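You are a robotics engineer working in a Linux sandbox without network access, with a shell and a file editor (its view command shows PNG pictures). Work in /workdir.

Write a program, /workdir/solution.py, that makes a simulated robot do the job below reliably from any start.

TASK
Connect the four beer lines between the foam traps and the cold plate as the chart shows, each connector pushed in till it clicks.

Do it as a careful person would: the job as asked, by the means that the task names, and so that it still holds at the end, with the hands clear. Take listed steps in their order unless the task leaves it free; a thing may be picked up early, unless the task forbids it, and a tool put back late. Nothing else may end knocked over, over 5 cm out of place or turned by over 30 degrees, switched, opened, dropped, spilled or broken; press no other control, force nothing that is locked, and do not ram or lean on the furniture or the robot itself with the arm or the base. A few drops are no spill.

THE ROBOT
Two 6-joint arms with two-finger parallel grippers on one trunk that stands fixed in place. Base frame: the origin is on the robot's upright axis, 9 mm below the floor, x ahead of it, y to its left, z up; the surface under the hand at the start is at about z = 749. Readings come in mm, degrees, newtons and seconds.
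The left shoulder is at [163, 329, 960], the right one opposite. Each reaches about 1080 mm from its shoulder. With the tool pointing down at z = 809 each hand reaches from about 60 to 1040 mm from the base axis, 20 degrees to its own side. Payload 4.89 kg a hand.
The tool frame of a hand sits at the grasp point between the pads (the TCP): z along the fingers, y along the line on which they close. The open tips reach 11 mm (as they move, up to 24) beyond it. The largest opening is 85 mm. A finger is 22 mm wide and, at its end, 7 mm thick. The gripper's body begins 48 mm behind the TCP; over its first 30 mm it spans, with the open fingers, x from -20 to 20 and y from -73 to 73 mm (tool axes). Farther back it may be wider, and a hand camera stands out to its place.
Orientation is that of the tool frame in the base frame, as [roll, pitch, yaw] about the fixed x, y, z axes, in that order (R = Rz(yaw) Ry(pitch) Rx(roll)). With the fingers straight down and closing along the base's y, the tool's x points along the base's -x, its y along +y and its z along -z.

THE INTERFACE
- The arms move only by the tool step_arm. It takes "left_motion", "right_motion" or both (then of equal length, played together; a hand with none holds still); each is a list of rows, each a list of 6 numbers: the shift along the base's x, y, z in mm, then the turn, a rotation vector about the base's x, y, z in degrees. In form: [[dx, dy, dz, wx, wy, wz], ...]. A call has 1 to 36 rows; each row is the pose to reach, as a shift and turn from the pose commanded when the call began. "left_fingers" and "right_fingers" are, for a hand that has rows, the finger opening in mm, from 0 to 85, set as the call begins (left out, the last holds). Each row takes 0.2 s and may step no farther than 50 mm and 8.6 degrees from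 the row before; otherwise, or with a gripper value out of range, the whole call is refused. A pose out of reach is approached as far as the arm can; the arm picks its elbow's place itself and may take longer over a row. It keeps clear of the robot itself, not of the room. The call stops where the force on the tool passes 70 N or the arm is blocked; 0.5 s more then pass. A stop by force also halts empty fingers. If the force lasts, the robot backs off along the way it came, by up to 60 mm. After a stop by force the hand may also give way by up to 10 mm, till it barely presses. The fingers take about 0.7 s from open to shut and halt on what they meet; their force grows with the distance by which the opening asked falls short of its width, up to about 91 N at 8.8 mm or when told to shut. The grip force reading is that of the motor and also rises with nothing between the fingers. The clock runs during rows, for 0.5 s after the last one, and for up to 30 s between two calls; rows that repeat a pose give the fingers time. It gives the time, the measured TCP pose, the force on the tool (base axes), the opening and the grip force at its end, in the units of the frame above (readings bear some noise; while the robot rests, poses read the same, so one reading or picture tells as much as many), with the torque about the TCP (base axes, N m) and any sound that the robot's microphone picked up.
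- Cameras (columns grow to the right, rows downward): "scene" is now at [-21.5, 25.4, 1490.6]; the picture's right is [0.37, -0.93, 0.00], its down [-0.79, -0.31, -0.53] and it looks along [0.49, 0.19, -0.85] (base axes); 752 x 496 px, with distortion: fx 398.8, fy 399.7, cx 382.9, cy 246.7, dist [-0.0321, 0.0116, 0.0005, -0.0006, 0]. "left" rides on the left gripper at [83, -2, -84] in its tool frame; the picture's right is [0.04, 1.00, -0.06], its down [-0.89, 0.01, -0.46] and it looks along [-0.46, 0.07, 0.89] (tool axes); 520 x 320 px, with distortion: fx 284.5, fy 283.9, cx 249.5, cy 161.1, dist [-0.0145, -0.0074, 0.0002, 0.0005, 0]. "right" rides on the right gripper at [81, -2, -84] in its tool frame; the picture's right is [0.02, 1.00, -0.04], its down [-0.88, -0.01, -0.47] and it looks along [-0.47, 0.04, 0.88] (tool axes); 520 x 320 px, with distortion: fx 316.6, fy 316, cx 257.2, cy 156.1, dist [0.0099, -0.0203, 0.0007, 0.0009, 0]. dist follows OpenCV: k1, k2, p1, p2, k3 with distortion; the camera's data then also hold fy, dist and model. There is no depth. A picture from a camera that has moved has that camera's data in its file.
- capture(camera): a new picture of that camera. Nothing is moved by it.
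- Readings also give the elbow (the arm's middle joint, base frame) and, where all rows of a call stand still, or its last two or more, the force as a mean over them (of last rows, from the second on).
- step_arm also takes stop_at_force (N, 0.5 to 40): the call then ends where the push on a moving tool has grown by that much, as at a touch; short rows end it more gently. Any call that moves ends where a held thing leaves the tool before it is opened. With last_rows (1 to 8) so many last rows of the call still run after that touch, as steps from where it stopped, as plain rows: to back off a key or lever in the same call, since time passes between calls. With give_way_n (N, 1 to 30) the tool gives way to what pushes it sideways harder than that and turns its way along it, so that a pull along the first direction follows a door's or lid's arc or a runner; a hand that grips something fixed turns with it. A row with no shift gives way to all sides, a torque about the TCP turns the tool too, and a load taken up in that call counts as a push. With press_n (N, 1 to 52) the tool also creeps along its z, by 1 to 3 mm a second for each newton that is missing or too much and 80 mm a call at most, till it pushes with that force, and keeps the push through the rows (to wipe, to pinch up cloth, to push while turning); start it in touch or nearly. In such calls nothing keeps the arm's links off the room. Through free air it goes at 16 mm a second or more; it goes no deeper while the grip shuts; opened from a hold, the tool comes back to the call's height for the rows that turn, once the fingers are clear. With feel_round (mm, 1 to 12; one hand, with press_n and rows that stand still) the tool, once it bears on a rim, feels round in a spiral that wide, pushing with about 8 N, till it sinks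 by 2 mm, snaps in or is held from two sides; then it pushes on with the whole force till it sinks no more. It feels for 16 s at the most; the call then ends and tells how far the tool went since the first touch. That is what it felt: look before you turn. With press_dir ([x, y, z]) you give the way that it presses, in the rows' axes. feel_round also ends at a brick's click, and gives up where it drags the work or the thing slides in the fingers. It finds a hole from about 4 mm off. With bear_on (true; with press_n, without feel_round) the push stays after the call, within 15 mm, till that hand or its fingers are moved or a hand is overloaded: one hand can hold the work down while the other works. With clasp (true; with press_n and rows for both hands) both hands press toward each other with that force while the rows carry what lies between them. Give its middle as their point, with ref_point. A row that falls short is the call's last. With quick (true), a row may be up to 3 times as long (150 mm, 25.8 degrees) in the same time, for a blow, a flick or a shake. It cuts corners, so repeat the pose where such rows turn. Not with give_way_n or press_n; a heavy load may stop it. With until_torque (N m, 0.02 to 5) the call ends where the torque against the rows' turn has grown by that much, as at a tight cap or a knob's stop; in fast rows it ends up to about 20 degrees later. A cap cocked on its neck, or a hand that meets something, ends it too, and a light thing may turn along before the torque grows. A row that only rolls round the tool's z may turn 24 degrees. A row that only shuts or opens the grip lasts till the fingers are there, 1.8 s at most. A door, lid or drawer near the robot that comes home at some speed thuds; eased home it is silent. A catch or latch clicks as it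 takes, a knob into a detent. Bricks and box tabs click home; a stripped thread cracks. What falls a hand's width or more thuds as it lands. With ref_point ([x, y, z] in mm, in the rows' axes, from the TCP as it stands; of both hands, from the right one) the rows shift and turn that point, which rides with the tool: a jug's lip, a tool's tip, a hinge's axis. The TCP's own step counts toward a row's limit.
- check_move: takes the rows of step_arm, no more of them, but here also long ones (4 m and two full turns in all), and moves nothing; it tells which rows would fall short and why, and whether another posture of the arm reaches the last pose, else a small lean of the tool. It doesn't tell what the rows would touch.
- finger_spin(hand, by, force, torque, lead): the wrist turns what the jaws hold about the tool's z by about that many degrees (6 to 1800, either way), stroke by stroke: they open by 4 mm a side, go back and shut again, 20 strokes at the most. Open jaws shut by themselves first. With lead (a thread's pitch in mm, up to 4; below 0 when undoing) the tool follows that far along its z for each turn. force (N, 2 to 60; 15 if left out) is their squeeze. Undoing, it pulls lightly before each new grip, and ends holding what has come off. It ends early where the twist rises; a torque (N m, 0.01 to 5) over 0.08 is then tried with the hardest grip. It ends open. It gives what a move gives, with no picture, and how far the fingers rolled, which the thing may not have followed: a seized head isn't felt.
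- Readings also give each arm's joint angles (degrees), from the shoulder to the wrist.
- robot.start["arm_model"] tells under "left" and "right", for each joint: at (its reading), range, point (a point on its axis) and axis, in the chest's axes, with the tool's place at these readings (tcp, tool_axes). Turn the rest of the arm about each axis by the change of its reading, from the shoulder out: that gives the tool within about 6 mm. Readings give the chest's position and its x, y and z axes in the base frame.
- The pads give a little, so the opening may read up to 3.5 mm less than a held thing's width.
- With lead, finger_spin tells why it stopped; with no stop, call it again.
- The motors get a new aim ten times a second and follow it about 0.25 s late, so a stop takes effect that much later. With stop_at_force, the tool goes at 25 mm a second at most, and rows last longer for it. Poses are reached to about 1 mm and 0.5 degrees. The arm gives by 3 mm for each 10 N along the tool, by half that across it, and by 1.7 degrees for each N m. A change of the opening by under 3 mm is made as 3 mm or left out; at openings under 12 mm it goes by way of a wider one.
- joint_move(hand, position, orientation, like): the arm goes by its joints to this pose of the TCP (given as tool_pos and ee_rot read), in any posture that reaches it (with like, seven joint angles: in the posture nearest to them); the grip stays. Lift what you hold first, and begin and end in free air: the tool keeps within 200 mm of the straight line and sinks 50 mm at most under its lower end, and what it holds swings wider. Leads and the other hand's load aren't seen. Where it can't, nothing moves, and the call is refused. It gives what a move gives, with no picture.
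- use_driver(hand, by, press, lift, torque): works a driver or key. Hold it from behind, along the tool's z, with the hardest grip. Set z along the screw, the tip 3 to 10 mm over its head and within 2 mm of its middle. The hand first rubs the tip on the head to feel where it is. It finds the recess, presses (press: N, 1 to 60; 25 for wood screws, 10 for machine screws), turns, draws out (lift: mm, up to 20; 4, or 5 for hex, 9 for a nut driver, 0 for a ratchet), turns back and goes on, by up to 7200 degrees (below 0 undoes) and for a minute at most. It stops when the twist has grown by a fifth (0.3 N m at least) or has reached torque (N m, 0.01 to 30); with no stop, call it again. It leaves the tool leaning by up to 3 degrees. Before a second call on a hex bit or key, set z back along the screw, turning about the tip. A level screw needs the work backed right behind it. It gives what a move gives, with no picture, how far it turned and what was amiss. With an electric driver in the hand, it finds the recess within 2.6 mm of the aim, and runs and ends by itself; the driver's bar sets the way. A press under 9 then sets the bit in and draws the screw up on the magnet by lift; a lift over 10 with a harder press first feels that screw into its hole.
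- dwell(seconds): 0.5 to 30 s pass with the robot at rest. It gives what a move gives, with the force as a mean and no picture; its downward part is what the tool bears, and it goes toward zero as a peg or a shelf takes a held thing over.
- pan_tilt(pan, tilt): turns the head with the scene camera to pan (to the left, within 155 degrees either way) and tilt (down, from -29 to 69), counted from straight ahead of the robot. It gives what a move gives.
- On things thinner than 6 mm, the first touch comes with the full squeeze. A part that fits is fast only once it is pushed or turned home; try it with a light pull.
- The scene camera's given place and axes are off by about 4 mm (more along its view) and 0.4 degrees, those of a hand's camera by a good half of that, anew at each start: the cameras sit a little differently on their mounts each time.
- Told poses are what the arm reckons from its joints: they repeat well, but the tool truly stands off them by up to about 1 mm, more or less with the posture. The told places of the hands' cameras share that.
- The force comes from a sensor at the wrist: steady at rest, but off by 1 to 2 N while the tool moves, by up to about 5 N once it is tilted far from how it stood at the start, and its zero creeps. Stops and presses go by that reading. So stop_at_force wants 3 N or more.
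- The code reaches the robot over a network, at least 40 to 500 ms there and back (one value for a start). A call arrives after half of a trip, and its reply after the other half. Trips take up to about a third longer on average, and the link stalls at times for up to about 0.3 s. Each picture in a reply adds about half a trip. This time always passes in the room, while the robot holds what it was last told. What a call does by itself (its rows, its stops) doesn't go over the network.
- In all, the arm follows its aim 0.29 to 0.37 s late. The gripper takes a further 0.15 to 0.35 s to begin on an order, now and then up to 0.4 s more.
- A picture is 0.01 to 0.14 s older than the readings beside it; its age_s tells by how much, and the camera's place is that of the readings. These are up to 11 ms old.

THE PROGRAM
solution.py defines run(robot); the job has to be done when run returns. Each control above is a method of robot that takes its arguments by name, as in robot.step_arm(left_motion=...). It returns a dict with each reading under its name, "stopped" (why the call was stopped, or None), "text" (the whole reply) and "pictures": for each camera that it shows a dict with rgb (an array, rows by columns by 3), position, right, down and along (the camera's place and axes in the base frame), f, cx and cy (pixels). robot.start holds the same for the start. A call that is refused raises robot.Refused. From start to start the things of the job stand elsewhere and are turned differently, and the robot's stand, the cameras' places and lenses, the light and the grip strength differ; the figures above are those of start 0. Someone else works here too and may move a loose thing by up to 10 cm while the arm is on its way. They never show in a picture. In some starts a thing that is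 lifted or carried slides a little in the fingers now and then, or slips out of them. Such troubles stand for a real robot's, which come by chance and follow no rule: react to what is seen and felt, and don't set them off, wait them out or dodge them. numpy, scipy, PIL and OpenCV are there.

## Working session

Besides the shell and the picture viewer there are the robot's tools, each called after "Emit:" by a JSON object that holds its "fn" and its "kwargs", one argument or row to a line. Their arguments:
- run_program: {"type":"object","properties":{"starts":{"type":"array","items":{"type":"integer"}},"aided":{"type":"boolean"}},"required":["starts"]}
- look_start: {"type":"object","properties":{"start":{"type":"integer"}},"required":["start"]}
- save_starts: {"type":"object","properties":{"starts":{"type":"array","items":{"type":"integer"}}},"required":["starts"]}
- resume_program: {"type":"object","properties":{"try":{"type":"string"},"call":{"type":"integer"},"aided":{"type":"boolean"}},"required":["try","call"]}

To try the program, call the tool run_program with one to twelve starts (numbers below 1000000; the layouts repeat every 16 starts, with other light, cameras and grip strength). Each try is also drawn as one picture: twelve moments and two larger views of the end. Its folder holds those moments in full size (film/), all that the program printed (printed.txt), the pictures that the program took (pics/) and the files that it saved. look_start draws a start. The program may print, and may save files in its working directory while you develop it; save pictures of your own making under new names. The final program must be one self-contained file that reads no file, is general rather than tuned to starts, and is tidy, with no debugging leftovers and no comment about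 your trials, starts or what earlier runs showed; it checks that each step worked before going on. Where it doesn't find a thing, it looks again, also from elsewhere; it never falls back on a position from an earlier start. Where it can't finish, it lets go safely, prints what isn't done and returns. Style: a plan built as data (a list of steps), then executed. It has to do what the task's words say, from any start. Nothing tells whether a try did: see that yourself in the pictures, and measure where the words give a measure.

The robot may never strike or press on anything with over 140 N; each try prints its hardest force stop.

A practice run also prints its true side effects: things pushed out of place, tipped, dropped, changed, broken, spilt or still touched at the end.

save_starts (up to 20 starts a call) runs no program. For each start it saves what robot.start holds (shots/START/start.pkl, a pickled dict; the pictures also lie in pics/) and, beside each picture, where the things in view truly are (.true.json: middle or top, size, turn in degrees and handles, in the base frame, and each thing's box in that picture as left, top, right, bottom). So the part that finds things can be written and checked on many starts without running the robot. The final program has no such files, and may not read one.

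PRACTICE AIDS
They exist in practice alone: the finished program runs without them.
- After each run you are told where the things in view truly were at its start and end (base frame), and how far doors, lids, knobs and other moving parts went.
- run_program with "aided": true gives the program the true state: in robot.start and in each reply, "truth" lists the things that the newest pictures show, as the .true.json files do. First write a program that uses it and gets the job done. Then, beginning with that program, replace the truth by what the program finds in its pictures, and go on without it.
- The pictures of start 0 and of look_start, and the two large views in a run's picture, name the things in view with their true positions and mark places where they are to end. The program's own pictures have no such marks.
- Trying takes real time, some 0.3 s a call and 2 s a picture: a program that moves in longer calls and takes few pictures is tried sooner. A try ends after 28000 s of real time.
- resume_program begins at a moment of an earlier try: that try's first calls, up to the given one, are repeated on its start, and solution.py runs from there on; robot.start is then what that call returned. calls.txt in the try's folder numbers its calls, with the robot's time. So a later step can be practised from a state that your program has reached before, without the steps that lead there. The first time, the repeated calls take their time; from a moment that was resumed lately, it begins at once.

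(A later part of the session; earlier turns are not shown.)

```bash
cd /workdir && cat src/40_table.py src/45_chart.py
```

```text
# --------------------------------------------------------------------------- lines on the table

def ramp(values, low, high):
    return np.clip((values - low) / (high - low), 0.0, 1.0)


def peaks(score, least, apart):
    """The cells where a map is highest within some distance, the highest first."""
    tops = (score == ndimage.maximum_filter(score, 5)) & (score > least)
    found = []
    for cell in np.argwhere(tops)[np.argsort(-score[tops])[:200]]:
        if all(np.linalg.norm(cell - other) > apart for other in found):
            found.append(cell)
    return [tuple(cell) for cell in found]


def chroma(rgb):
    """Red and blue against green, as log ratios."""
    logs = np.log(rgb + 4.0 + 0.08 * rgb.max(-1, keepdims=True))
    return logs[..., ::2] - logs[..., 1:2]


def strong_colours(tint, slack=0.0):
    """How surely a chroma, counted from that of the background, is red, yellow or blue."""
    redder, bluer = tint[..., 0], tint[..., 1]
    hue, depth = np.degrees(np.arctan2(bluer, redder)), np.hypot(redder, bluer)
    return {"red": ramp(depth, 0.3, 0.65) * ramp(abs(hue) - slack, 38, 26),
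            "yellow": ramp(depth, 0.15, 0.45) * ramp(abs(hue + 72) - slack, 32, 22),
            "blue": ramp(depth, 0.22, 0.5) * ramp(abs(hue - 105) - slack, 35, 24)}


def looks_empty(view, mouth, hiding):
    """Whether the socket at this frame's origin shows as a dark, colourless spot on its face."""
    barrel = mouth.point(*box_points((-5, -4, 2), (-2, 4, 5), (3, 4, 3)).T)
    face = mouth.point(0, *np.meshgrid([-26, -22, -18, 18, 22, 26], [-5, 0, 5])).reshape(-1, 3)
    if not view.sees_past(barrel, hiding).all():
        return False
    barrel, face = view.colours(barrel).mean(0), view.colours(face).mean(0)
    return barrel.max() < 0.9 * face.max() and np.linalg.norm(chroma(barrel) - chroma(face)) < 0.4


@dataclass(eq=False)
class Piece:
    """A barrel or a bit of tube on the table; heading is toward the line's end."""
    colour: str
    centre: np.ndarray
    heading: float
    score: float
    radius: float = BARREL_RADIUS

    def point(self, along, across=0.0):
        along, across = (np.asarray(a, float)[..., None] for a in (along, across))
        return self.centre + along * ahead(self.heading) + across * ahead(self.heading + 90)


class TopView:
    """Pictures redrawn from above: for each cell, the lines' colours and whether it is bare."""

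    def __init__(self, frame, low, high, cell):
        low, high = np.maximum(low, WORK_AREA[0]), np.minimum(high, WORK_AREA[1])
        self.frame, self.low, self.cell = frame, low, cell
        self.x, self.y = np.meshgrid(*(np.arange(a, b, cell) for a, b in zip(low, high)),
                                     indexing="ij")
        self.points = frame.point(self.x, self.y, BARREL_RADIUS)
        self.paint = {colour: np.zeros(self.x.shape, np.float32) for colour in COLOURS}
        self.clutter = np.ones(self.x.shape, np.float32)
        self.seen = np.zeros(self.x.shape, np.float32)
        self.steepness = np.zeros(self.x.shape, np.float32)

    def add(self, view, hiding, table_chroma=None):
        """Draw in a view, less what the convex shapes hide. Gives the table's chroma in it."""
        seen = view.sees_past(self.points, hiding)
        if seen.sum() < 100:
            return table_chroma
        rgb = view.colours(self.points, 0.8)
        if table_chroma is None:
            middle = seen & (abs(self.x + 130) < 110) & (abs(self.y) < 280)
            table_chroma = np.median(chroma(rgb)[middle if middle.sum() > 100 else seen], axis=0)
        tint = chroma(rgb) - table_chroma
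        paint = strong_colours(tint)
        # Deep shade has the hue of the yellow line, but is not brighter than what lies round it.
        shade = (tint[..., 1] < 0) * (tint[..., 0] > -0.1) * (rgb[..., 0] < np.median(rgb[seen, 0]))
        paint["yellow"] *= ramp(self.brighter(rgb[..., 0], seen), 0.08, 0.35)
        pale = self.brighter(rgb[..., 1:].mean(2), seen) + 0.6 * tint.sum(2).clip(None, 0.25)
        paint["white"] = (ramp(pale, 0.2, 0.42) * ramp(tint.sum(2), 0.0, 0.12)
                          * ramp(sum(paint.values()), 0.7, 0.2))
        odd = ramp(np.linalg.norm(tint, axis=2), 0.3, 0.55) * ~shade
        clutter = np.maximum(odd, sum(paint.values()))
        steepness = seen * unit(view.position - self.points)[..., 2]
        better = steepness > self.steepness
        for old, new in [(self.clutter, clutter), (self.seen, seen), (self.steepness, steepness)]:
            old[better] = new[better]
        for colour in COLOURS:
            self.paint[colour][better] = paint[colour][better]
        return table_chroma

    def brighter(self, channel, seen):
        """The log ratio of a channel to its surroundings."""
        nearest = ndimage.distance_transform_edt(~seen | (self.x < EDGE), return_indices=True)[1]
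        light = np.log(channel + 6.0)
        table = (45 * light[tuple(nearest)]).astype(np.uint8)
        return seen * (light - cv2.medianBlur(table, int(52 / self.cell) | 1) / 45.0)

    def at(self, image, points, outside=0.0):
        index = (self.frame.local(points)[..., :2] - self.low) / self.cell
        return ndimage.map_coordinates(image, np.moveaxis(index, -1, 0), order=1, cval=outside)

    def stencil(self, heading, patches):
        """A filter that adds up weighted means over (along, across, weight) rectangles."""
        steps = np.arange(-int(52 / self.cell), int(52 / self.cell) + 1) * self.cell
        x, y = np.meshgrid(steps, steps, indexing="ij")
        c, s, _ = ahead(heading - self.frame.heading)
        kernel = np.zeros(x.shape, np.float32)
        for along, across, weight in patches:
            patch = np.ones(x.shape)
            for value, (low, high) in ((c * x + s * y, along), (c * y - s * x, across)):
                patch *= ramp(np.minimum(value - low, high - value), -self.cell / 2, self.cell / 2)
            kernel += weight * patch / patch.sum()
        return kernel

    def connectors(self, colour):
        """Barrels, the clearest first: wider than the tube behind them, with none of it ahead."""
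        patches = [((-14, 14), (-4, 4), 0.3), ((16, 24), (-8, 8), -0.3), ((24, 44), (-9, 9), -0.7),
                   ((-46, -26), (-4, 4), 0.45)]
        for along, (inner, outer), weight in [((-14, 14), (4, 7.5), 0.45),
                                              ((-15, 15), (9.5, 15), -0.6),
                                              ((-26, -17), (6, 13), -0.25)]:
            patches += [(along, (inner, outer), weight), (along, (-outer, -inner), weight)]
        headings = np.arange(0, 360, 10)
        scores = np.array([cv2.filter2D(self.paint[colour], -1, self.stencil(heading, patches),
                                        borderType=cv2.BORDER_CONSTANT) for heading in headings])
        best, way = scores.max(0), headings[scores.argmax(0)]
        found = [self.centred(Piece(colour, self.points[cell], way[cell], best[cell]))
                 for cell in peaks(best, 1.0, 45 / self.cell)]
        return [piece for piece in found if self.width(piece) > 11.5]

    def centred(self, piece):
        """The barrel, moved and turned onto the middle of its colour."""
        along, across = np.meshgrid(np.arange(-21, 21.1), np.arange(-10.5, 11))
        for _ in range(6):
            paint = self.at(self.paint[piece.colour], piece.point(along, across)) + 1e-6
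            rear, front = (np.average(across, weights=paint * (abs(along - a) < 6)) for a in (-7, 7))
            forward = np.average(along, weights=paint * (abs(across) > 4))
            piece = replace(piece, centre=piece.point(forward, (rear + front) / 2),
                            heading=piece.heading + 0.5 * np.degrees((front - rear) / 14))
        return piece

    def width(self, piece):
        along, across = np.meshgrid(np.arange(-10, 10.1), np.arange(-13, 13.1))
        return np.median(self.at(self.paint[piece.colour], piece.point(along, across)).sum(0))

    def follow(self, connector):
        """Bits of the tube, one to a step, from a connector back along its line."""
        fine, coarse = (cv2.GaussianBlur(self.paint[connector.colour], (0, 0), blur / self.cell)
                        for blur in (3.0, 12.0))
        ridge = fine * ramp(coarse, 0.55, 0.42)
        bends = np.array([-28, -16, -7, 0, 7, 16, 28])
        places = connector.point(-BARREL_LENGTH / 2 - FERRULE_LENGTH, np.arange(-15, 16, 3))[:, None]
        headings = np.full((len(places), 1), connector.heading, float)
        gains = np.zeros(len(places))
        for _ in range(int(TUBE_LENGTH / TUBE_STEP)):
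            parent = np.repeat(np.arange(len(gains)), len(bends))
            bend = np.tile(bends, len(gains))
            heading = headings[parent, -1] + bend
            place = places[parent, -1] - TUBE_STEP * ahead(heading)
            gain = gains[parent] + self.at(ridge, place) - (bend / 45) ** 2
            gain -= (np.linalg.norm(places[parent] - place[:, None], axis=2) < 0.8 * TUBE_STEP).any(1)
            order = np.argsort(-gain)
            _, first = np.unique(np.c_[place / 3, heading / 10][order].round(), axis=0,
                                 return_index=True)
            keep = order[np.sort(first)[:80]]
            places = np.concatenate([places[parent[keep]], place[keep, None]], axis=1)
            headings, gains = np.c_[headings[parent[keep]], heading[keep]], gain[keep]
        scores = self.at(ridge, places[0])
        last = np.argmax(np.cumsum(scores - 0.25))
        smooth = ndimage.gaussian_filter1d(headings[0], 1.0)
        return [Piece(connector.colour, places[0, k] - (BARREL_RADIUS - TUBE_RADIUS) * UP, smooth[k],
                      scores[k], TUBE_RADIUS) for k in range(2, last)]

    def tube_near(self, piece):
        """The bit of tube that lies about where this one was seen, or None."""
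        along, across = np.meshgrid(np.arange(-12, 12.1, 2), np.arange(-4, 4.1))
        weights, best = np.exp(-(across / 3) ** 2), None
        for shift, swing in itertools.product(np.arange(-10, 10.1, 0.5), range(-24, 25, 4)):
            moved = replace(piece, centre=piece.point(0, shift), heading=piece.heading + swing)
            paint = self.at(self.paint[piece.colour], moved.point(along, across))
            moved.score = np.average(paint, weights=weights)
            if moved.score > (best.score if best else 0.5):
                best = moved
        return best

    def others(self, colour):
        """The map of all that is not bare table, less the line of this colour."""
        own = cv2.dilate(self.paint[colour], np.ones((int(5 / self.cell) | 1,) * 2))
        rest = sum(self.paint[name] for name in COLOURS if name != colour)
        rest += self.wider_than(self.paint[colour], 24)
        return np.maximum(self.clutter - 2 * own, rest).clip(0, 1) * (self.x > EDGE)

    def wider_than(self, image, width):
        disc = cv2.getStructuringElement(cv2.MORPH_ELLIPSE, (int(width / self.cell) | 1,) * 2)
        return cv2.morphologyEx(image, cv2.MORPH_OPEN, disc)

# --------------------------------------------------------------------------------------- chart

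CHART_CELL = 1.5
CHART_SLOTS = np.array([0, 1, 2, 3, 4.55, 5.55, 6.55, 7.55])


def chart_picture(view, frame):
    """The view, redrawn on an upright plane behind the blocks."""
    left, up = np.meshgrid(np.arange(345, -400, -CHART_CELL), np.arange(340, 0, -CHART_CELL))
    points = frame.point(CHART_SETBACK, left, up)
    return view.colours(points) * view.sees(points)[..., None]


def line_tops(paint, paper):
    """Where a drawn line comes up from below and ends in a dot, the best first."""
    y, x = np.mgrid[-20:21, -20:21] * CHART_CELL
    distance = np.hypot(x, y)
    ring = (distance > 12) & (distance < 18) & (y < 6)
    parts = [(paint, distance < 7), (paint, (abs(x) < 3) & (y > 8) & (y < 24)),
             (paper, ring & (x < -8)), (paper, ring & (x > 8)),
             (1 - paint, ring & (abs(x) < 4))]
    score = np.prod([cv2.filter2D(image, -1, mask / mask.sum()) for image, mask in parts], axis=0)
    return [peak[::-1] for peak in peaks(cv2.GaussianBlur(score, (0, 0), 1.0), 0.2, 14)[:3]]


def outline_depth(light, spot):
    """How clearly a pale dot with a dark outline is drawn near a spot."""
    spokes = np.array([ahead(angle)[:2] for angle in range(150, 391, 20)])
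    radii = np.arange(6, 12, 0.5) / CHART_CELL
    depths = []
    for shift in itertools.product(range(-3, 4), repeat=2):
        centre = spot + shift
        inside, rim = (ndimage.map_coordinates(light, p.T[::-1], order=1, mode="nearest")
                       for p in (centre + 1.5 * spokes, centre + spokes[:, None] * radii[:, None]))
        depths.append(inside.min() - np.quantile(rim.min(0), 0.8))
    return max(depths)


def read_chart(view, frame):
    """For each colour, its foam trap and its cold plate socket (from the left), or None."""
    rgb = chart_picture(view, frame)
    smooth = cv2.GaussianBlur(rgb, (0, 0), 1.0)
    middle = smooth[60:170, 160:370].reshape(-1, 3)
    paper_rgb = np.median(middle[middle[:, 2] >= np.quantile(middle[:, 2], 0.6)], axis=0)
    tint = chroma(smooth) - chroma(paper_rgb)
    paper = ramp(np.linalg.norm(tint, axis=2), 0.4, 0.15) * (smooth[..., 1] > 0.3 * paper_rgb[1])
    tops = {colour: line_tops(paint, paper) for colour, paint in strong_colours(tint, 12).items()}
    light, best, best_depth = np.log(rgb.mean(2) + 6.0), None, 0.04
    for pairs in itertools.product(*(itertools.combinations(t, 2) for t in tops.values())):
        dots = sorted((*dot, colour) for colour, pair in zip(tops, pairs) for dot in pair)
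        places, colours = np.array([dot[:2] for dot in dots]), [dot[2] for dot in dots]
        if len(set(colours[:3])) < 3:
            continue
        for white in itertools.product(range(4), range(4, 8)):
            slots = [k for k in range(8) if k not in white]
            powers = np.vander(CHART_SLOTS - CHART_SLOTS.mean(), 3)
            terms = np.linalg.lstsq(powers[slots], places, rcond=None)[0]
            row, (bend, pitch, _) = powers @ terms, np.linalg.norm(terms, axis=1)
            if np.abs(row[slots] - places).max() > 0.11 * pitch or bend > 0.05 * pitch:
                continue
            depth = min(outline_depth(light, row[k]) for k in white)
            if depth > best_depth:
                names = dict(zip(slots, colours))
                best_depth, best = depth, {
                    colour: [k % 4 for k in range(8) if names.get(k, "white") == colour]
                    for colour in COLOURS}
    return best
```

```bash
cd /workdir && cat src/50_arms.py src/60_grips.py
```

```text
# ---------------------------------------------------------------------------------------- arms

STIFFNESS = 3.0


class Linkage:
    """Where an arm's wrist stands for a pose of its tool, from the robot's arm model."""

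    def __init__(self, model, chest):
        points = np.array(model["point"]) + chest
        tcp, tool_z = np.array(model["tcp"]) + chest, np.array(model["tool_axes"][2])
        self.base = points[0]
        self.shoulder = np.r_[points[0, :2], points[1, 2]]
        self.hand_length = (tcp - points[5]) @ tool_z
        centre = tcp - self.hand_length * tool_z
        self.wrist_length = np.linalg.norm(centre - points[5])
        across = np.array(model["axis"][1])
        across *= np.sign(across @ np.cross(UP, centre - self.base))
        self.wrist_offset = (centre - self.base) @ across
        self.forearm_offset = (points[4] - self.base) @ across
        self.length = sum(np.linalg.norm(np.cross(points[b] - points[a], across))
                          for a, b in ((1, 3), (3, 4)))

    def bearing(self, pose):
        """The wrist's centre, and the heading of the upright plane in which the arm bends."""
        centre = pose.position - self.hand_length * pose.axes[:, 2]
        radius = max(np.hypot(*(centre - self.base)[:2]), abs(self.wrist_offset))
        offset = np.degrees(np.arcsin(self.wrist_offset / radius))
        return centre, heading_of(centre - self.base) - offset

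    def wrist(self, pose):
        """The wrist's centre and the end of the forearm."""
        centre, heading = self.bearing(pose)
        across = ahead(heading + 90)
        forward = unit(np.cross(pose.axes[:, 2], across))
        return centre, (centre - self.wrist_length * forward
                        + (self.forearm_offset - self.wrist_offset) * across)

    def reaches(self, pose):
        """Neither folded against its own base, nor stretched straight, nor twisted to its stop."""
        centre, forearm = self.wrist(pose)
        twist = wrap(heading_of(pose.axes[:, 1]) - 90) - self.bearing(pose)[1]
        return (np.hypot(*(centre - self.base)[:2]) > 228
                and np.linalg.norm(centre - self.shoulder) > 290
                and np.linalg.norm(forearm - self.base) < self.length - 6 and abs(twist) < 168)


def nearest_on(path, pose):
    """The pose on a path that lies nearest to a pose."""
    weights, nearest = np.array([1, 1, 1, 0.3, 0.3, 0.3]), []
    for first, second in zip(path, path[1:]):
        leg, offset = weights * first.row_to(second), weights * first.row_to(pose)
        share = np.clip(offset @ leg / (leg @ leg + 1e-9), 0, 1)
        nearest.append((np.linalg.norm(offset - share * leg), first.toward(second, share)))
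    return min(nearest, key=lambda pair: pair[0])[1]


class Arms:
    """Moves the hands through poses and keeps the newest readings and sounds."""

    def __init__(self, robot):
        self.robot, self.reading, self.sounds = robot, robot.start, []
        self.aim = {hand: self.pose(hand) for hand in HANDS}
        self.correction = {camera: np.zeros(6) for camera in HANDS + ("scene",)}
        chest = np.array(robot.start["chest position"])
        self.linkage = {hand: Linkage(robot.start["arm_model"][hand], chest) for hand in HANDS}
        self.eye = {hand: self.pose(hand).to_tool(robot.start["pictures"][hand]["position"])
                    for hand in HANDS}

    def pose(self, hand):
        axes = Rotation.from_euler("xyz", self.reading[hand + "_ee_rot"], degrees=True)
        return Pose(np.array(self.reading[hand + "_tool_pos"], float), axes.as_matrix())

    def force(self, hand):
        return np.array(self.reading[hand + "_ft_force"], float)

    def torque(self, hand):
        return np.array(self.reading[hand + "_wrist_torque"], float)

    def gap(self, hand):
        return float(self.reading[hand + "_finger_gap"])

    def lag(self, hand):
        return np.linalg.norm(self.pose(hand).position - self.aim[hand].position)

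    def heard(self, sound):
        return any(sound in noise for noise in self.sounds)

    def look(self, camera):
        picture = self.robot.capture(camera=camera)["pictures"][camera]
        return View(picture, self.correction[camera])

    def viewpoint(self, hand, target, axes, distance, angle=17.0):
        """The pose whose camera sees the target this far off, this many degrees from the tool's z."""
        sight = np.array([-np.sin(np.radians(angle)), 0.0, np.cos(np.radians(angle))])
        return pose_with(axes, self.eye[hand] + distance * sight, target)

    def can_follow(self, hand, path):
        rows = [self.aim[hand].row_to(pose) for pose in path]
        try:
            return "short" not in self.robot.check_move(**{hand + "_motion": rows})["text"]
        except self.robot.Refused:
            return False

    def rows(self, paths, step):
        """The hands' paths, cut into equally many short steps."""
        rows = {hand: [] for hand in paths}
        last = {hand: self.aim[hand] for hand in paths}
        for leg in zip(*paths.values()):
            goals = dict(zip(paths, leg))
            spans = np.array([last[hand].row_to(goal) for hand, goal in goals.items()])
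            count = int(max(np.linalg.norm(spans[:, :3], axis=1).max() / step,
                            np.linalg.norm(spans[:, 3:], axis=1).max() / 7.0, 1.0) + 0.99)
            for hand, goal in goals.items():
                rows[hand] += [last[hand].toward(goal, (i + 1) / count) for i in range(count)]
            last = goals
        return rows

    def still_ahead(self, rows):
        """What is left of the rows of a move that was stopped."""
        away = sum(np.linalg.norm([self.aim[hand].row_to(pose) for pose in poses], axis=1)
                   for hand, poses in rows.items())
        first = min(away.argmin() + 1, len(away) - 1)
        return {hand: poses[first:] for hand, poses in rows.items()}

    def move(self, paths, fingers=None, step=40.0, **options):
        """Take each hand through its poses, in step with the other. Gives why it stopped, or None."""
        rows = self.rows(paths, step)
        options.update({hand + "_fingers": float(gap) for hand, gap in (fingers or {}).items()})
        for first in range(0, len(next(iter(rows.values()))), 24):
            stopped = self.play({hand: rows[hand][first:first + 24] for hand in rows}, options)
            if stopped:
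                return stopped
        return None

    def play(self, rows, options):
        motions = {hand + "_motion": [self.aim[hand].row_to(pose) for pose in poses]
                   for hand, poses in rows.items()}
        self.reading = self.robot.step_arm(**motions, **options)
        if self.reading.get("heard"):
            self.sounds.append(str(self.reading["heard"]))
        stopped = self.reading["stopped"]
        for hand, poses in rows.items():
            if not stopped:
                self.aim[hand] = poses[-1]
            elif "row's line" in stopped:
                self.aim[hand] = nearest_on([self.aim[hand]] + poses, self.pose(hand))
            else:
                self.aim[hand] = self.pose(hand)
        return stopped

    def go(self, hand, *path, fingers=None, **options):
        return self.move({hand: path}, None if fingers is None else {hand: fingers}, **options)

    def set_fingers(self, hand, gap):
        self.go(hand, self.aim[hand], fingers=gap)

    def settle(self, hand, goal, within):
        """In free air, take out what is left between the measured pose and the goal."""
        for _ in range(3):
            error = np.array(self.pose(hand).row_to(goal))
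            if np.linalg.norm(error[:3]) < within and np.linalg.norm(error[3:]) < 1.5 * within:
                break
            aim = self.aim[hand]
            self.go(hand, Pose(aim.position + 0.8 * error[:3], turn(0.6 * error[3:]) @ aim.axes))
        self.aim[hand] = self.pose(hand)


# --------------------------------------------------------------------------------------- grips

LEAN = 11.0
CARRY_HEIGHT = 75.0
# Steps aside (inward, left, up) at the beginning and at the end of a way, the shortest first.
DETOURS = list(itertools.product((0, -35, -80, 40), (0, -70), (0, 45, 100, 170)))
DETOUR_PAIRS = sorted(itertools.product(DETOURS, repeat=2),
                      key=lambda pair: np.linalg.norm(pair, axis=1).sum())


@dataclass(eq=False)
class End:
    """One end of a line: its hand and socket, how it was last seen, and where grips failed."""
    colour: str
    hand: str
    socket: int
    plugged: bool = False
    moved_clear: bool = False
    connector: Piece = None
    tube: list = field(default_factory=list)
    misses: list = field(default_factory=list)

    def __str__(self):
        return f"the {self.colour} line's connector for {SOCKET_NAMES[self.hand][self.socket]}"

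    def missed(self, piece, firm):
        return sum(firm == was_firm and np.linalg.norm(piece.centre - place) < 12
                   for place, was_firm in self.misses)


@dataclass(eq=False)
class Grip:
    """A way to take a piece. Only a firm one, square on the barrel, will do for plugging in."""
    end: End
    hand: str
    piece: Piece
    firm: bool
    lean: float
    gap: float
    pose: Pose
    cost: float

    @property
    def near(self):
        return self.pose.drawn_back(16)

    @property
    def hover(self):
        return self.pose.drawn_back(80).shifted(25 * UP)

    @property
    def slant(self):
        """The level way in which the hand leans sideways, as long as the sine of that angle."""
        across = self.pose.axes[:, 1]
        return -across[2] * unit(across * [1, 1, 0])

    @property
    def by_the_tips(self):
        """Leaning so far, the upper finger hardly reaches the middle of what lies on the table."""
        return np.linalg.norm(self.slant) > 0.45

    @property
    def lead(self):
        """How much of the line hangs between the fingers and the barrel."""
        if self.piece.radius > TUBE_RADIUS:
            return 0.0
        seen = self.end.connector
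        return min(np.linalg.norm(seen.centre - self.piece.centre), 130.0) if seen else 130.0

    @property
    def tip(self):
        """The tip of the connector's pin, in the tool frame."""
        return self.pose.to_tool(self.piece.point(BARREL_LENGTH / 2 + PIN_LENGTH))


def grip_pose(piece, offset, heading, lean, roll):
    """The pose that has the piece between the pads, with the finger tips just off the table."""
    axes = tool_axes(heading, lean, roll)
    tips = box_points((-11, -piece.radius - 7, tip_reach(0)), (11, piece.radius + 7, tip_reach(0)))
    depth = (piece.radius + (tips @ axes[2]).min() - 0.3) / axes[2, 2]
    return pose_with(axes, [0, 0, depth], piece.point(*offset))


def landings(piece, top, firm):
    """Where the fingers can come down beside a piece: (cost, offset, opening, perched).

    Perched fingers stand on other tubes and reach only the upper half of a barrel.
    """
    clutter = top.others(piece.colour) * top.seen
    bulky, loosely = top.wider_than(clutter, 13), not firm and piece.radius > TUBE_RADIUS
    for along in (-3, 11, -13) if loosely else (-3,):
        for room, across, cost in ((14, 0, 0.0), (10, 0, 0.2), (6, 0, 0.6), (7, 3, 1.3), (7, -3, 1.3)):
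            a, b = np.meshgrid(np.arange(-12, 12.1), piece.radius + np.arange(1.5, room / 2 + 7.5))
            under, beside = (piece.point(along + np.r_[a, a], across + np.r_[out, -out])
                             for out in (b, b + 4))
            area = top.at(clutter, under).sum()
            cost += abs(along) / 12 + min(top.at(clutter, beside).sum(), 90) / 60
            if area < 60:
                yield cost + area / 20, (along, across), 2 * piece.radius + room, False
            elif loosely and top.at(bulky, under).sum() < 30:
                yield cost + 3.0, (along, across), 2 * piece.radius + room, True


class Planner:
    """Chooses poses that the arms reach and that keep clear of the blocks and the wall."""

    def __init__(self, arms, rig):
        self.arms, self.rig, self.frame = arms, rig, rig.frame

    def fits(self, hand, pose, gap, margin=2.5):
        linkage, wall = self.arms.linkage[hand], WORK_AREA[1][1]
        if not linkage.reaches(pose):
            return False
        if self.frame.local(np.array(linkage.wrist(pose)))[:, 1].max() > wall - 76:
            return False
        points = pose.to_base(hand_points(gap))
        return (self.frame.local(points)[:, 1].max() < wall
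                and self.rig.clearance(points) > margin)

    def leg_fits(self, hand, first, second, gap, margin=2.5):
        """The same for the straight way between two poses, but for its very beginning."""
        span = first.row_to(second)
        count = int(max(np.linalg.norm(span[:3]) / 16, np.linalg.norm(span[3:]) / 6) + 0.99)
        return all(self.fits(hand, first.toward(second, (k + 1) / count), gap, margin)
                   for k in range(count))

    def ways(self, hand, goal, gap):
        """Ways of three poses from where a hand is to a goal, the most direct first."""
        start = self.arms.aim[hand]

        def beside(pose, detour):
            return pose.shifted(self.frame.point(*detour) - self.frame.middle)

        @functools.lru_cache(maxsize=None)
        def leaves(detour):
            return self.leg_fits(hand, start, beside(start, detour), gap)

        @functools.lru_cache(maxsize=None)
        def arrives(detour):
            return self.leg_fits(hand, goal, beside(goal, detour), gap)

        for out, back in DETOUR_PAIRS:
            path = [beside(start, out), beside(goal, back), goal]
            if leaves(out) and arrives(back) and self.leg_fits(hand, *path[:2], gap, 10.0):
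                yield path

    def swing(self, pose):
        """How far a hand is turned to the left from facing the blocks."""
        return wrap(heading_of(pose.axes[:, 1]) - 90 - self.frame.heading)

    def hands_apart(self, poses):
        """Whether two poses, one for each hand, leave room between the grippers and wrists."""
        spines = []
        for hand, pose in poses.items():
            centre, forearm = self.arms.linkage[hand].wrist(pose)
            spines.append(np.vstack([np.linspace(pose.position, centre, 6), forearm,
                                     pose.to_base([50, 0, -90])]))
        return np.linalg.norm(spines[0][:, None] - spines[1], axis=2).min() > 165

    def overview(self, hand, shift=(0.0, 0.0)):
        """A pose from which a hand's camera sees its half of the table between open fingers."""
        for lean, left in itertools.product((-17, -10, -3, 4, 12), (170, 145, 120)):
            target = self.frame.point(shift[0] - 150, SIDE[hand] * left + shift[1], 0)
            pose = self.arms.viewpoint(hand, target, tool_axes(self.frame.heading, lean), 410)
            if self.fits(hand, pose, 85):
                return pose
        raise Trouble(f"the {hand} hand cannot get above the lines")

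    def aside(self, hand):
        """A pose in which a hand leaves the table to the other."""
        overview = self.overview(hand)
        for left, inward in itertools.product((230, 0), (0, -80, -160)):
            shift = inward * self.frame.inward + SIDE[hand] * left * self.frame.left
            pose = overview.shifted(shift + (0 if left else 180) * UP)
            if self.fits(hand, pose, 85):
                return pose
        return overview

    def mouth(self, grip):
        """The pose that has the held pin's tip at the mouth of its socket, or None."""
        socket, inward = self.rig.socket(grip.hand, grip.end.socket), self.frame.inward
        for roll in (0, 6, 12, -6, 18, -12, 24, 30):
            pose = pose_with(tool_axes(self.frame.heading, grip.lean, roll), grip.tip, socket)
            poses = pose.shifted(-9 * inward), self.standby(pose), pose.shifted(PIN_LENGTH * inward)
            pushed = pose.shifted((PIN_LENGTH + 10) * inward)
            if (all(self.fits(grip.hand, p, 16, 0.0) for p in poses)
                    and self.arms.linkage[grip.hand].reaches(pushed)):
                return pose
        return None

    def standby(self, mouth):
        return mouth.shifted(-22 * self.frame.inward + 45 * UP)

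    def best_grip(self, end, piece, top, firm, hands):
        """The cheapest grip on a piece that the hand can reach with room for its fingers."""
        if firm:
            stances = itertools.product(hands, (0,), (LEAN, 16, 21, 26, 31), (0, 6, -6, 11, -11))
        else:
            rolls = (0, 8, 16, 23, 30, 36) if piece.radius > TUBE_RADIUS else (0, 8, 16)
            stances = itertools.product(hands, (0, 180), (LEAN, 0, 22, -11, 33),
                                        sorted({side * roll for roll in rolls for side in (-1, 1)}))
        options = sorted((cost + abs(lean - LEAN) / 12 + abs(roll) / 8 + back / 180 + 5 * (hand != end.hand),
                          hand, piece.heading + back, lean, roll, offset, gap)
                         for (hand, back, lean, roll), (cost, offset, gap, perched)
                         in itertools.product(stances, landings(piece, top, firm))
                         if not perched or (lean == 0 and abs(roll) < 10))
        for cost, hand, heading, lean, roll, offset, gap in options:
            grip = Grip(end, hand, piece, firm, lean, gap, grip_pose(piece, offset, heading, lean, roll),
                        cost + 3 * end.missed(piece, firm))
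            if (abs(wrap(heading - self.frame.heading)) <= 150
                    and self.fits(hand, grip.pose, gap) and self.fits(hand, grip.hover, 36)
                    and self.leg_fits(hand, grip.pose, grip.hover, gap)
                    and (not firm or self.mouth(grip))):
                return grip
        return None

    def firm_grip(self, end, top):
        if end.connector is None or end.missed(end.connector, True) > 1:
            return None
        return self.best_grip(end, end.connector, top, True, [end.hand])

    def any_grip(self, end, top, hands=HANDS):
        """A grip by which an end can be laid elsewhere: on its barrel, or on the tube near it."""
        pieces = [(0.0, end.connector)] if end.connector else []
        pieces += [(3.0 + k * TUBE_STEP / 30, piece) for k, piece in enumerate(end.tube[:40])
                   if k % 2 == 0 and piece.score > 0.4]
        best = None
        for extra, piece in pieces:
            if best and best.cost <= extra:
                break
            grip = self.best_grip(end, piece, top, False, hands)
            if grip and (best is None or grip.cost + extra < best.cost):
                best = replace(grip, cost=grip.cost + extra)
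        return best

    def resting_poses(self, grip, top, far_end, tied, loops):
        """Poses that lay a held end on bare table where a firm grip will fit, the best first.

        Unless it is tied, the line's far end is pushed or drawn along. The loops are where other
        lines will lie. Each pose comes with the way that the connector will point.
        """
        piece, hand, loops = grip.piece, grip.end.hand, cKDTree(loops)

        def exposure(points):
            inward, left, _ = self.frame.local(points).T
            outside = (abs(left - 15) - 270).clip(0) + 3 * (BRINK - inward).clip(0)
            return (outside + (42 - loops.query(points)[0]).clip(0)) / 6

        room = ndimage.distance_transform_edt(np.pad(top.others(piece.colour) < 0.5, 1))
        room = room[1:-1, 1:-1] * top.cell
        x, y, way = box_points((-215, -288, -30), (-47, 288, 135), (15, 49, 12)).T
        centres = self.frame.point(x, SIDE[hand] * y, BARREL_RADIUS)
        headings = self.frame.heading + SIDE[hand] * way
        free = np.min([top.at(room, centres + along * ahead(headings)) + slack for along, slack
                       in ((-45, 16), (-25, 8), (-10, 0), (10, 0), (30, 8))], axis=0)
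        places = centres - grip.lead * ahead(headings) + (piece.radius - BARREL_RADIUS) * UP
        turns, moves = wrap(headings - piece.heading), np.linalg.norm(places - piece.centre, axis=1)
        spans = np.linalg.norm(centres - far_end.centre, axis=1)
        costs = (moves / 60 + 3 * (moves < 20) + abs(turns) / 35 + abs(way - 90) / 90
                 + (36 - free).clip(0) / 5 + (200 - y).clip(0) / 60 + exposure(centres))
        if tied:
            costs += (spans - TUBE_LENGTH + 50).clip(0) / 4
        else:
            span = np.linalg.norm(piece.point(grip.lead) - far_end.centre)
            pushes = 0.9 * (span - spans).clip(0) - (spans - max(span, TUBE_LENGTH)).clip(0)
            costs += exposure(far_end.point(pushes))
            costs += pushes.clip(0) / 60
            if any(self.frame.local(bit.centre)[0] < BRINK
                   for bit in grip.end.tube[12:] or grip.end.tube[-1:]):
                costs += pushes.clip(0) / 8 - x / 50
        for k in np.argsort(costs)[:4000]:
            spin = turn(turns[k] * UP)
            pose = Pose(places[k] + spin @ (grip.pose.position - piece.centre), spin @ grip.pose.axes)
            laid = Piece(piece.colour, centres[k], headings[k], 1.0)
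            if (abs(self.swing(grip.pose) + turns[k]) <= 155
                    and self.easy_to_take(hand, laid)
                    and all(self.fits(grip.hand, pose.shifted(up * UP), grip.gap) for up in (0, 100))):
                yield pose, ahead(headings[k])

    def easy_to_take(self, hand, connector):
        """Whether a firm grip fits even if the connector comes to lie a little off."""
        return any(all(self.fits(hand, pose.shifted(shift * self.frame.inward), 30)
                       for shift in (-10, 10))
                   for pose in (grip_pose(connector, (0, 0), connector.heading, 16, roll)
                                for roll in (6, -6)))
```

```bash
cd /workdir && cat src/65_insertion.py
```

```text
# ----------------------------------------------------------------------------------- insertion

# Where the hand tries the socket (up, left); a connector may sit tilted between the pads.
SEARCH = ([(up, 0) for up in (0, -2, 2, -4, -6, 4, -8)]
          + list(itertools.product((-1, 1, -3, -5, 3, -7, -9), (1.5, -1.5))))
# How deep the pin has to be for the socket to guide it, and to hold it up by itself.
ENTERED, GUIDED = 2.2, 6.5


class Insertion:
    """Puts a held connector into its socket by feel. The mouth is the pose with the pin just there."""

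    def __init__(self, arms, inward, grip, mouth):
        self.arms, self.inward, self.grip, self.hand, self.mouth = arms, inward, grip, grip.hand, mouth
        self.found = (0.0, 0.0)
        self.tare = arms.force(self.hand), arms.torque(self.hand)
        arms.sounds.clear()

    def place(self, depth, up=0.0, left=0.0):
        across = self.mouth.axes[:, 1]
        return self.mouth.shifted(depth * self.inward + up * np.cross(self.inward, across)
                                  + left * across)

    def depth(self):
        return (self.arms.pose(self.hand).position - self.mouth.position) @ self.inward

    def holds_barrel(self):
        return BARREL_GAPS[0] < self.arms.gap(self.hand) < BARREL_GAPS[1]

    def shift(self, shift, **options):
        return self.arms.go(self.hand, self.arms.aim[self.hand].shifted(shift), **options)

    def press(self, wanted):
        """Push with about this force, and give way to what cants the pin in its socket."""
        force = self.arms.force(self.hand) - self.tare[0]
        lever = self.arms.pose(self.hand).position - self.place(4).to_base(self.grip.tip)
        moment = 1000 * (self.arms.torque(self.hand) - self.tare[1]) + np.cross(lever, force)
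        canting = np.cross(self.inward, moment) / (BARREL_LENGTH + PIN_LENGTH)
        along = force @ self.inward * self.inward
        sideways = np.clip((0.6 * canting + 0.3 * (force - along)) / STIFFNESS, -2, 2)
        self.shift((wanted * self.inward + along) / STIFFNESS + sideways, step=2.5)
        print('  push+', wanted, round(self.depth(), 1), self.arms.force(self.hand), self.arms.sounds)

    def press_till_click(self, forces):
        """Push harder and harder, unless the hand gets farther than the pin can."""
        limit = self.depth() + PIN_LENGTH - GUIDED
        for force in forces:
            if not self.arms.heard("snap") and self.depth() < limit:
                self.press(force)
        self.press(0)

    def withdraw(self, clear=8.0):
        back = max(self.depth() + clear, 0.0) * self.inward
        self.arms.go(self.hand, self.arms.pose(self.hand).shifted(-back), step=5)

    def touch(self, up, left):
        """Set the pin gently against whatever lies ahead of this place, and give its depth."""
        if not self.holds_barrel():
            raise Trouble("the barrel has slipped out of the fingers")
        start = self.place(min(self.depth(), -3.0), up, left)
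        self.arms.go(self.hand, start)
        self.arms.settle(self.hand, start, 0.4)
        self.shift((10 - self.depth()) * self.inward, step=1.2, stop_at_force=4)
        self.press(12)
        print('  push', up, left, round(self.depth(), 1))
        return self.depth()

    def find_socket(self):
        """Touch the socket's rim for its true depth, then try places till the pin sinks past it."""
        self.mouth = self.place(self.touch(0, -8))
        rim = [0.0]
        for self.found in SEARCH:
            self.withdraw(3.0)
            depth = self.touch(*self.found)
            if depth > min(rim[-2:]) + ENTERED:
                self.mouth = self.place(min(rim[-2:]))
                return
            rim.append(depth)
        raise Trouble("the pin sinks in nowhere")

    def swivel(self, up):
        """With the pin's tip caught, ease the grip and move the hand so that the barrel turns in it."""
        self.press(4)
        self.arms.set_fingers(self.hand, self.arms.gap(self.hand) - 2)
        for _ in range(4):
            goal = self.place(self.depth(), up, self.found[1])
            error = goal.position - self.arms.pose(self.hand).position
            if np.linalg.norm(error) > 0.8 and np.linalg.norm(self.arms.force(self.hand)) < 15:
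                self.shift(np.clip(error, -4, 4), step=1.0)
                print('  steer', round(np.linalg.norm(error), 1), round(self.depth(), 1), self.arms.force(self.hand), self.arms.gap(self.hand), self.arms.reading[self.hand + '_grasp_force'])
        self.arms.set_fingers(self.hand, 0)

    def is_caught(self):
        """Whether the socket holds the pin against a nudge from the side."""
        across = self.mouth.axes[:, 1]
        self.press(0)
        before = self.arms.force(self.hand)
        self.shift(2.5 * across)
        resistance = (before - self.arms.force(self.hand)) @ across
        print('  caught', round(resistance, 1))
        self.shift(-2.5 * across)
        return resistance > 2.0

    def ease_in(self):
        """Slide the pin on till the socket guides it, levelling a barrel that sits tilted."""
        for up in [None] * (abs(self.found[0]) < 3) + [-1.5, -4.5, 1.5]:
            if up is not None:
                self.swivel(up)
            for force in (16, 16, 20):
                self.press(force)
                if self.depth() > GUIDED:
                    if not self.is_caught():
                        raise Trouble("the barrel slides back between the pads")
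                    return
        raise Trouble(f"the pin sticks {self.depth():.0f} mm deep")

    def change_grip(self, pose, gap):
        self.arms.set_fingers(self.hand, 24)
        self.arms.go(self.hand, pose, step=5)
        self.arms.settle(self.hand, pose, 0.8)
        self.arms.set_fingers(self.hand, gap)
        print('  gap', self.arms.gap(self.hand), self.arms.force(self.hand), round(self.depth(), 1)); DEV['ctx'] = None; self.arms.look(self.hand)

    def push_home(self):
        """Push by the barrel's sides. Where the pads slide, push on its rear face instead."""
        rear = self.place(-PIN_LENGTH - BARREL_LENGTH).to_base(self.grip.tip)
        behind = pose_with(self.mouth.axes, [-11, 0, tip_reach(0) - 3], rear)
        for n in range(3):
            self.press_till_click((24, 32, 40, 46, 52, 52, 55) * self.holds_barrel() * bool(n or not DEV.get('behind')))
            if self.arms.heard("snap") and self.holds_barrel():
                return
            self.change_grip(behind, 9.5)
            self.shift(18 * self.inward, step=1.7, stop_at_force=10)
            self.press_till_click((20, 30, 38, 45, 50, 55, 55, 60, 60))
            self.change_grip(self.place(GUIDED), 0)
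            if not self.holds_barrel():
                raise Trouble("it has dropped out of the socket")

    def pull(self):
        """A connector that is home resists. If no click was heard, it has to resist more."""
        force = 5 if self.arms.heard("snap") else 16
        resists = self.shift(-10 * self.inward, step=0.6, stop_at_force=force)
        print('  pull', round(self.depth(), 1), self.arms.force(self.hand), self.arms.sounds, bool(resists))
        if not resists or self.arms.heard("pop"):
            raise Trouble("it comes out again")
```

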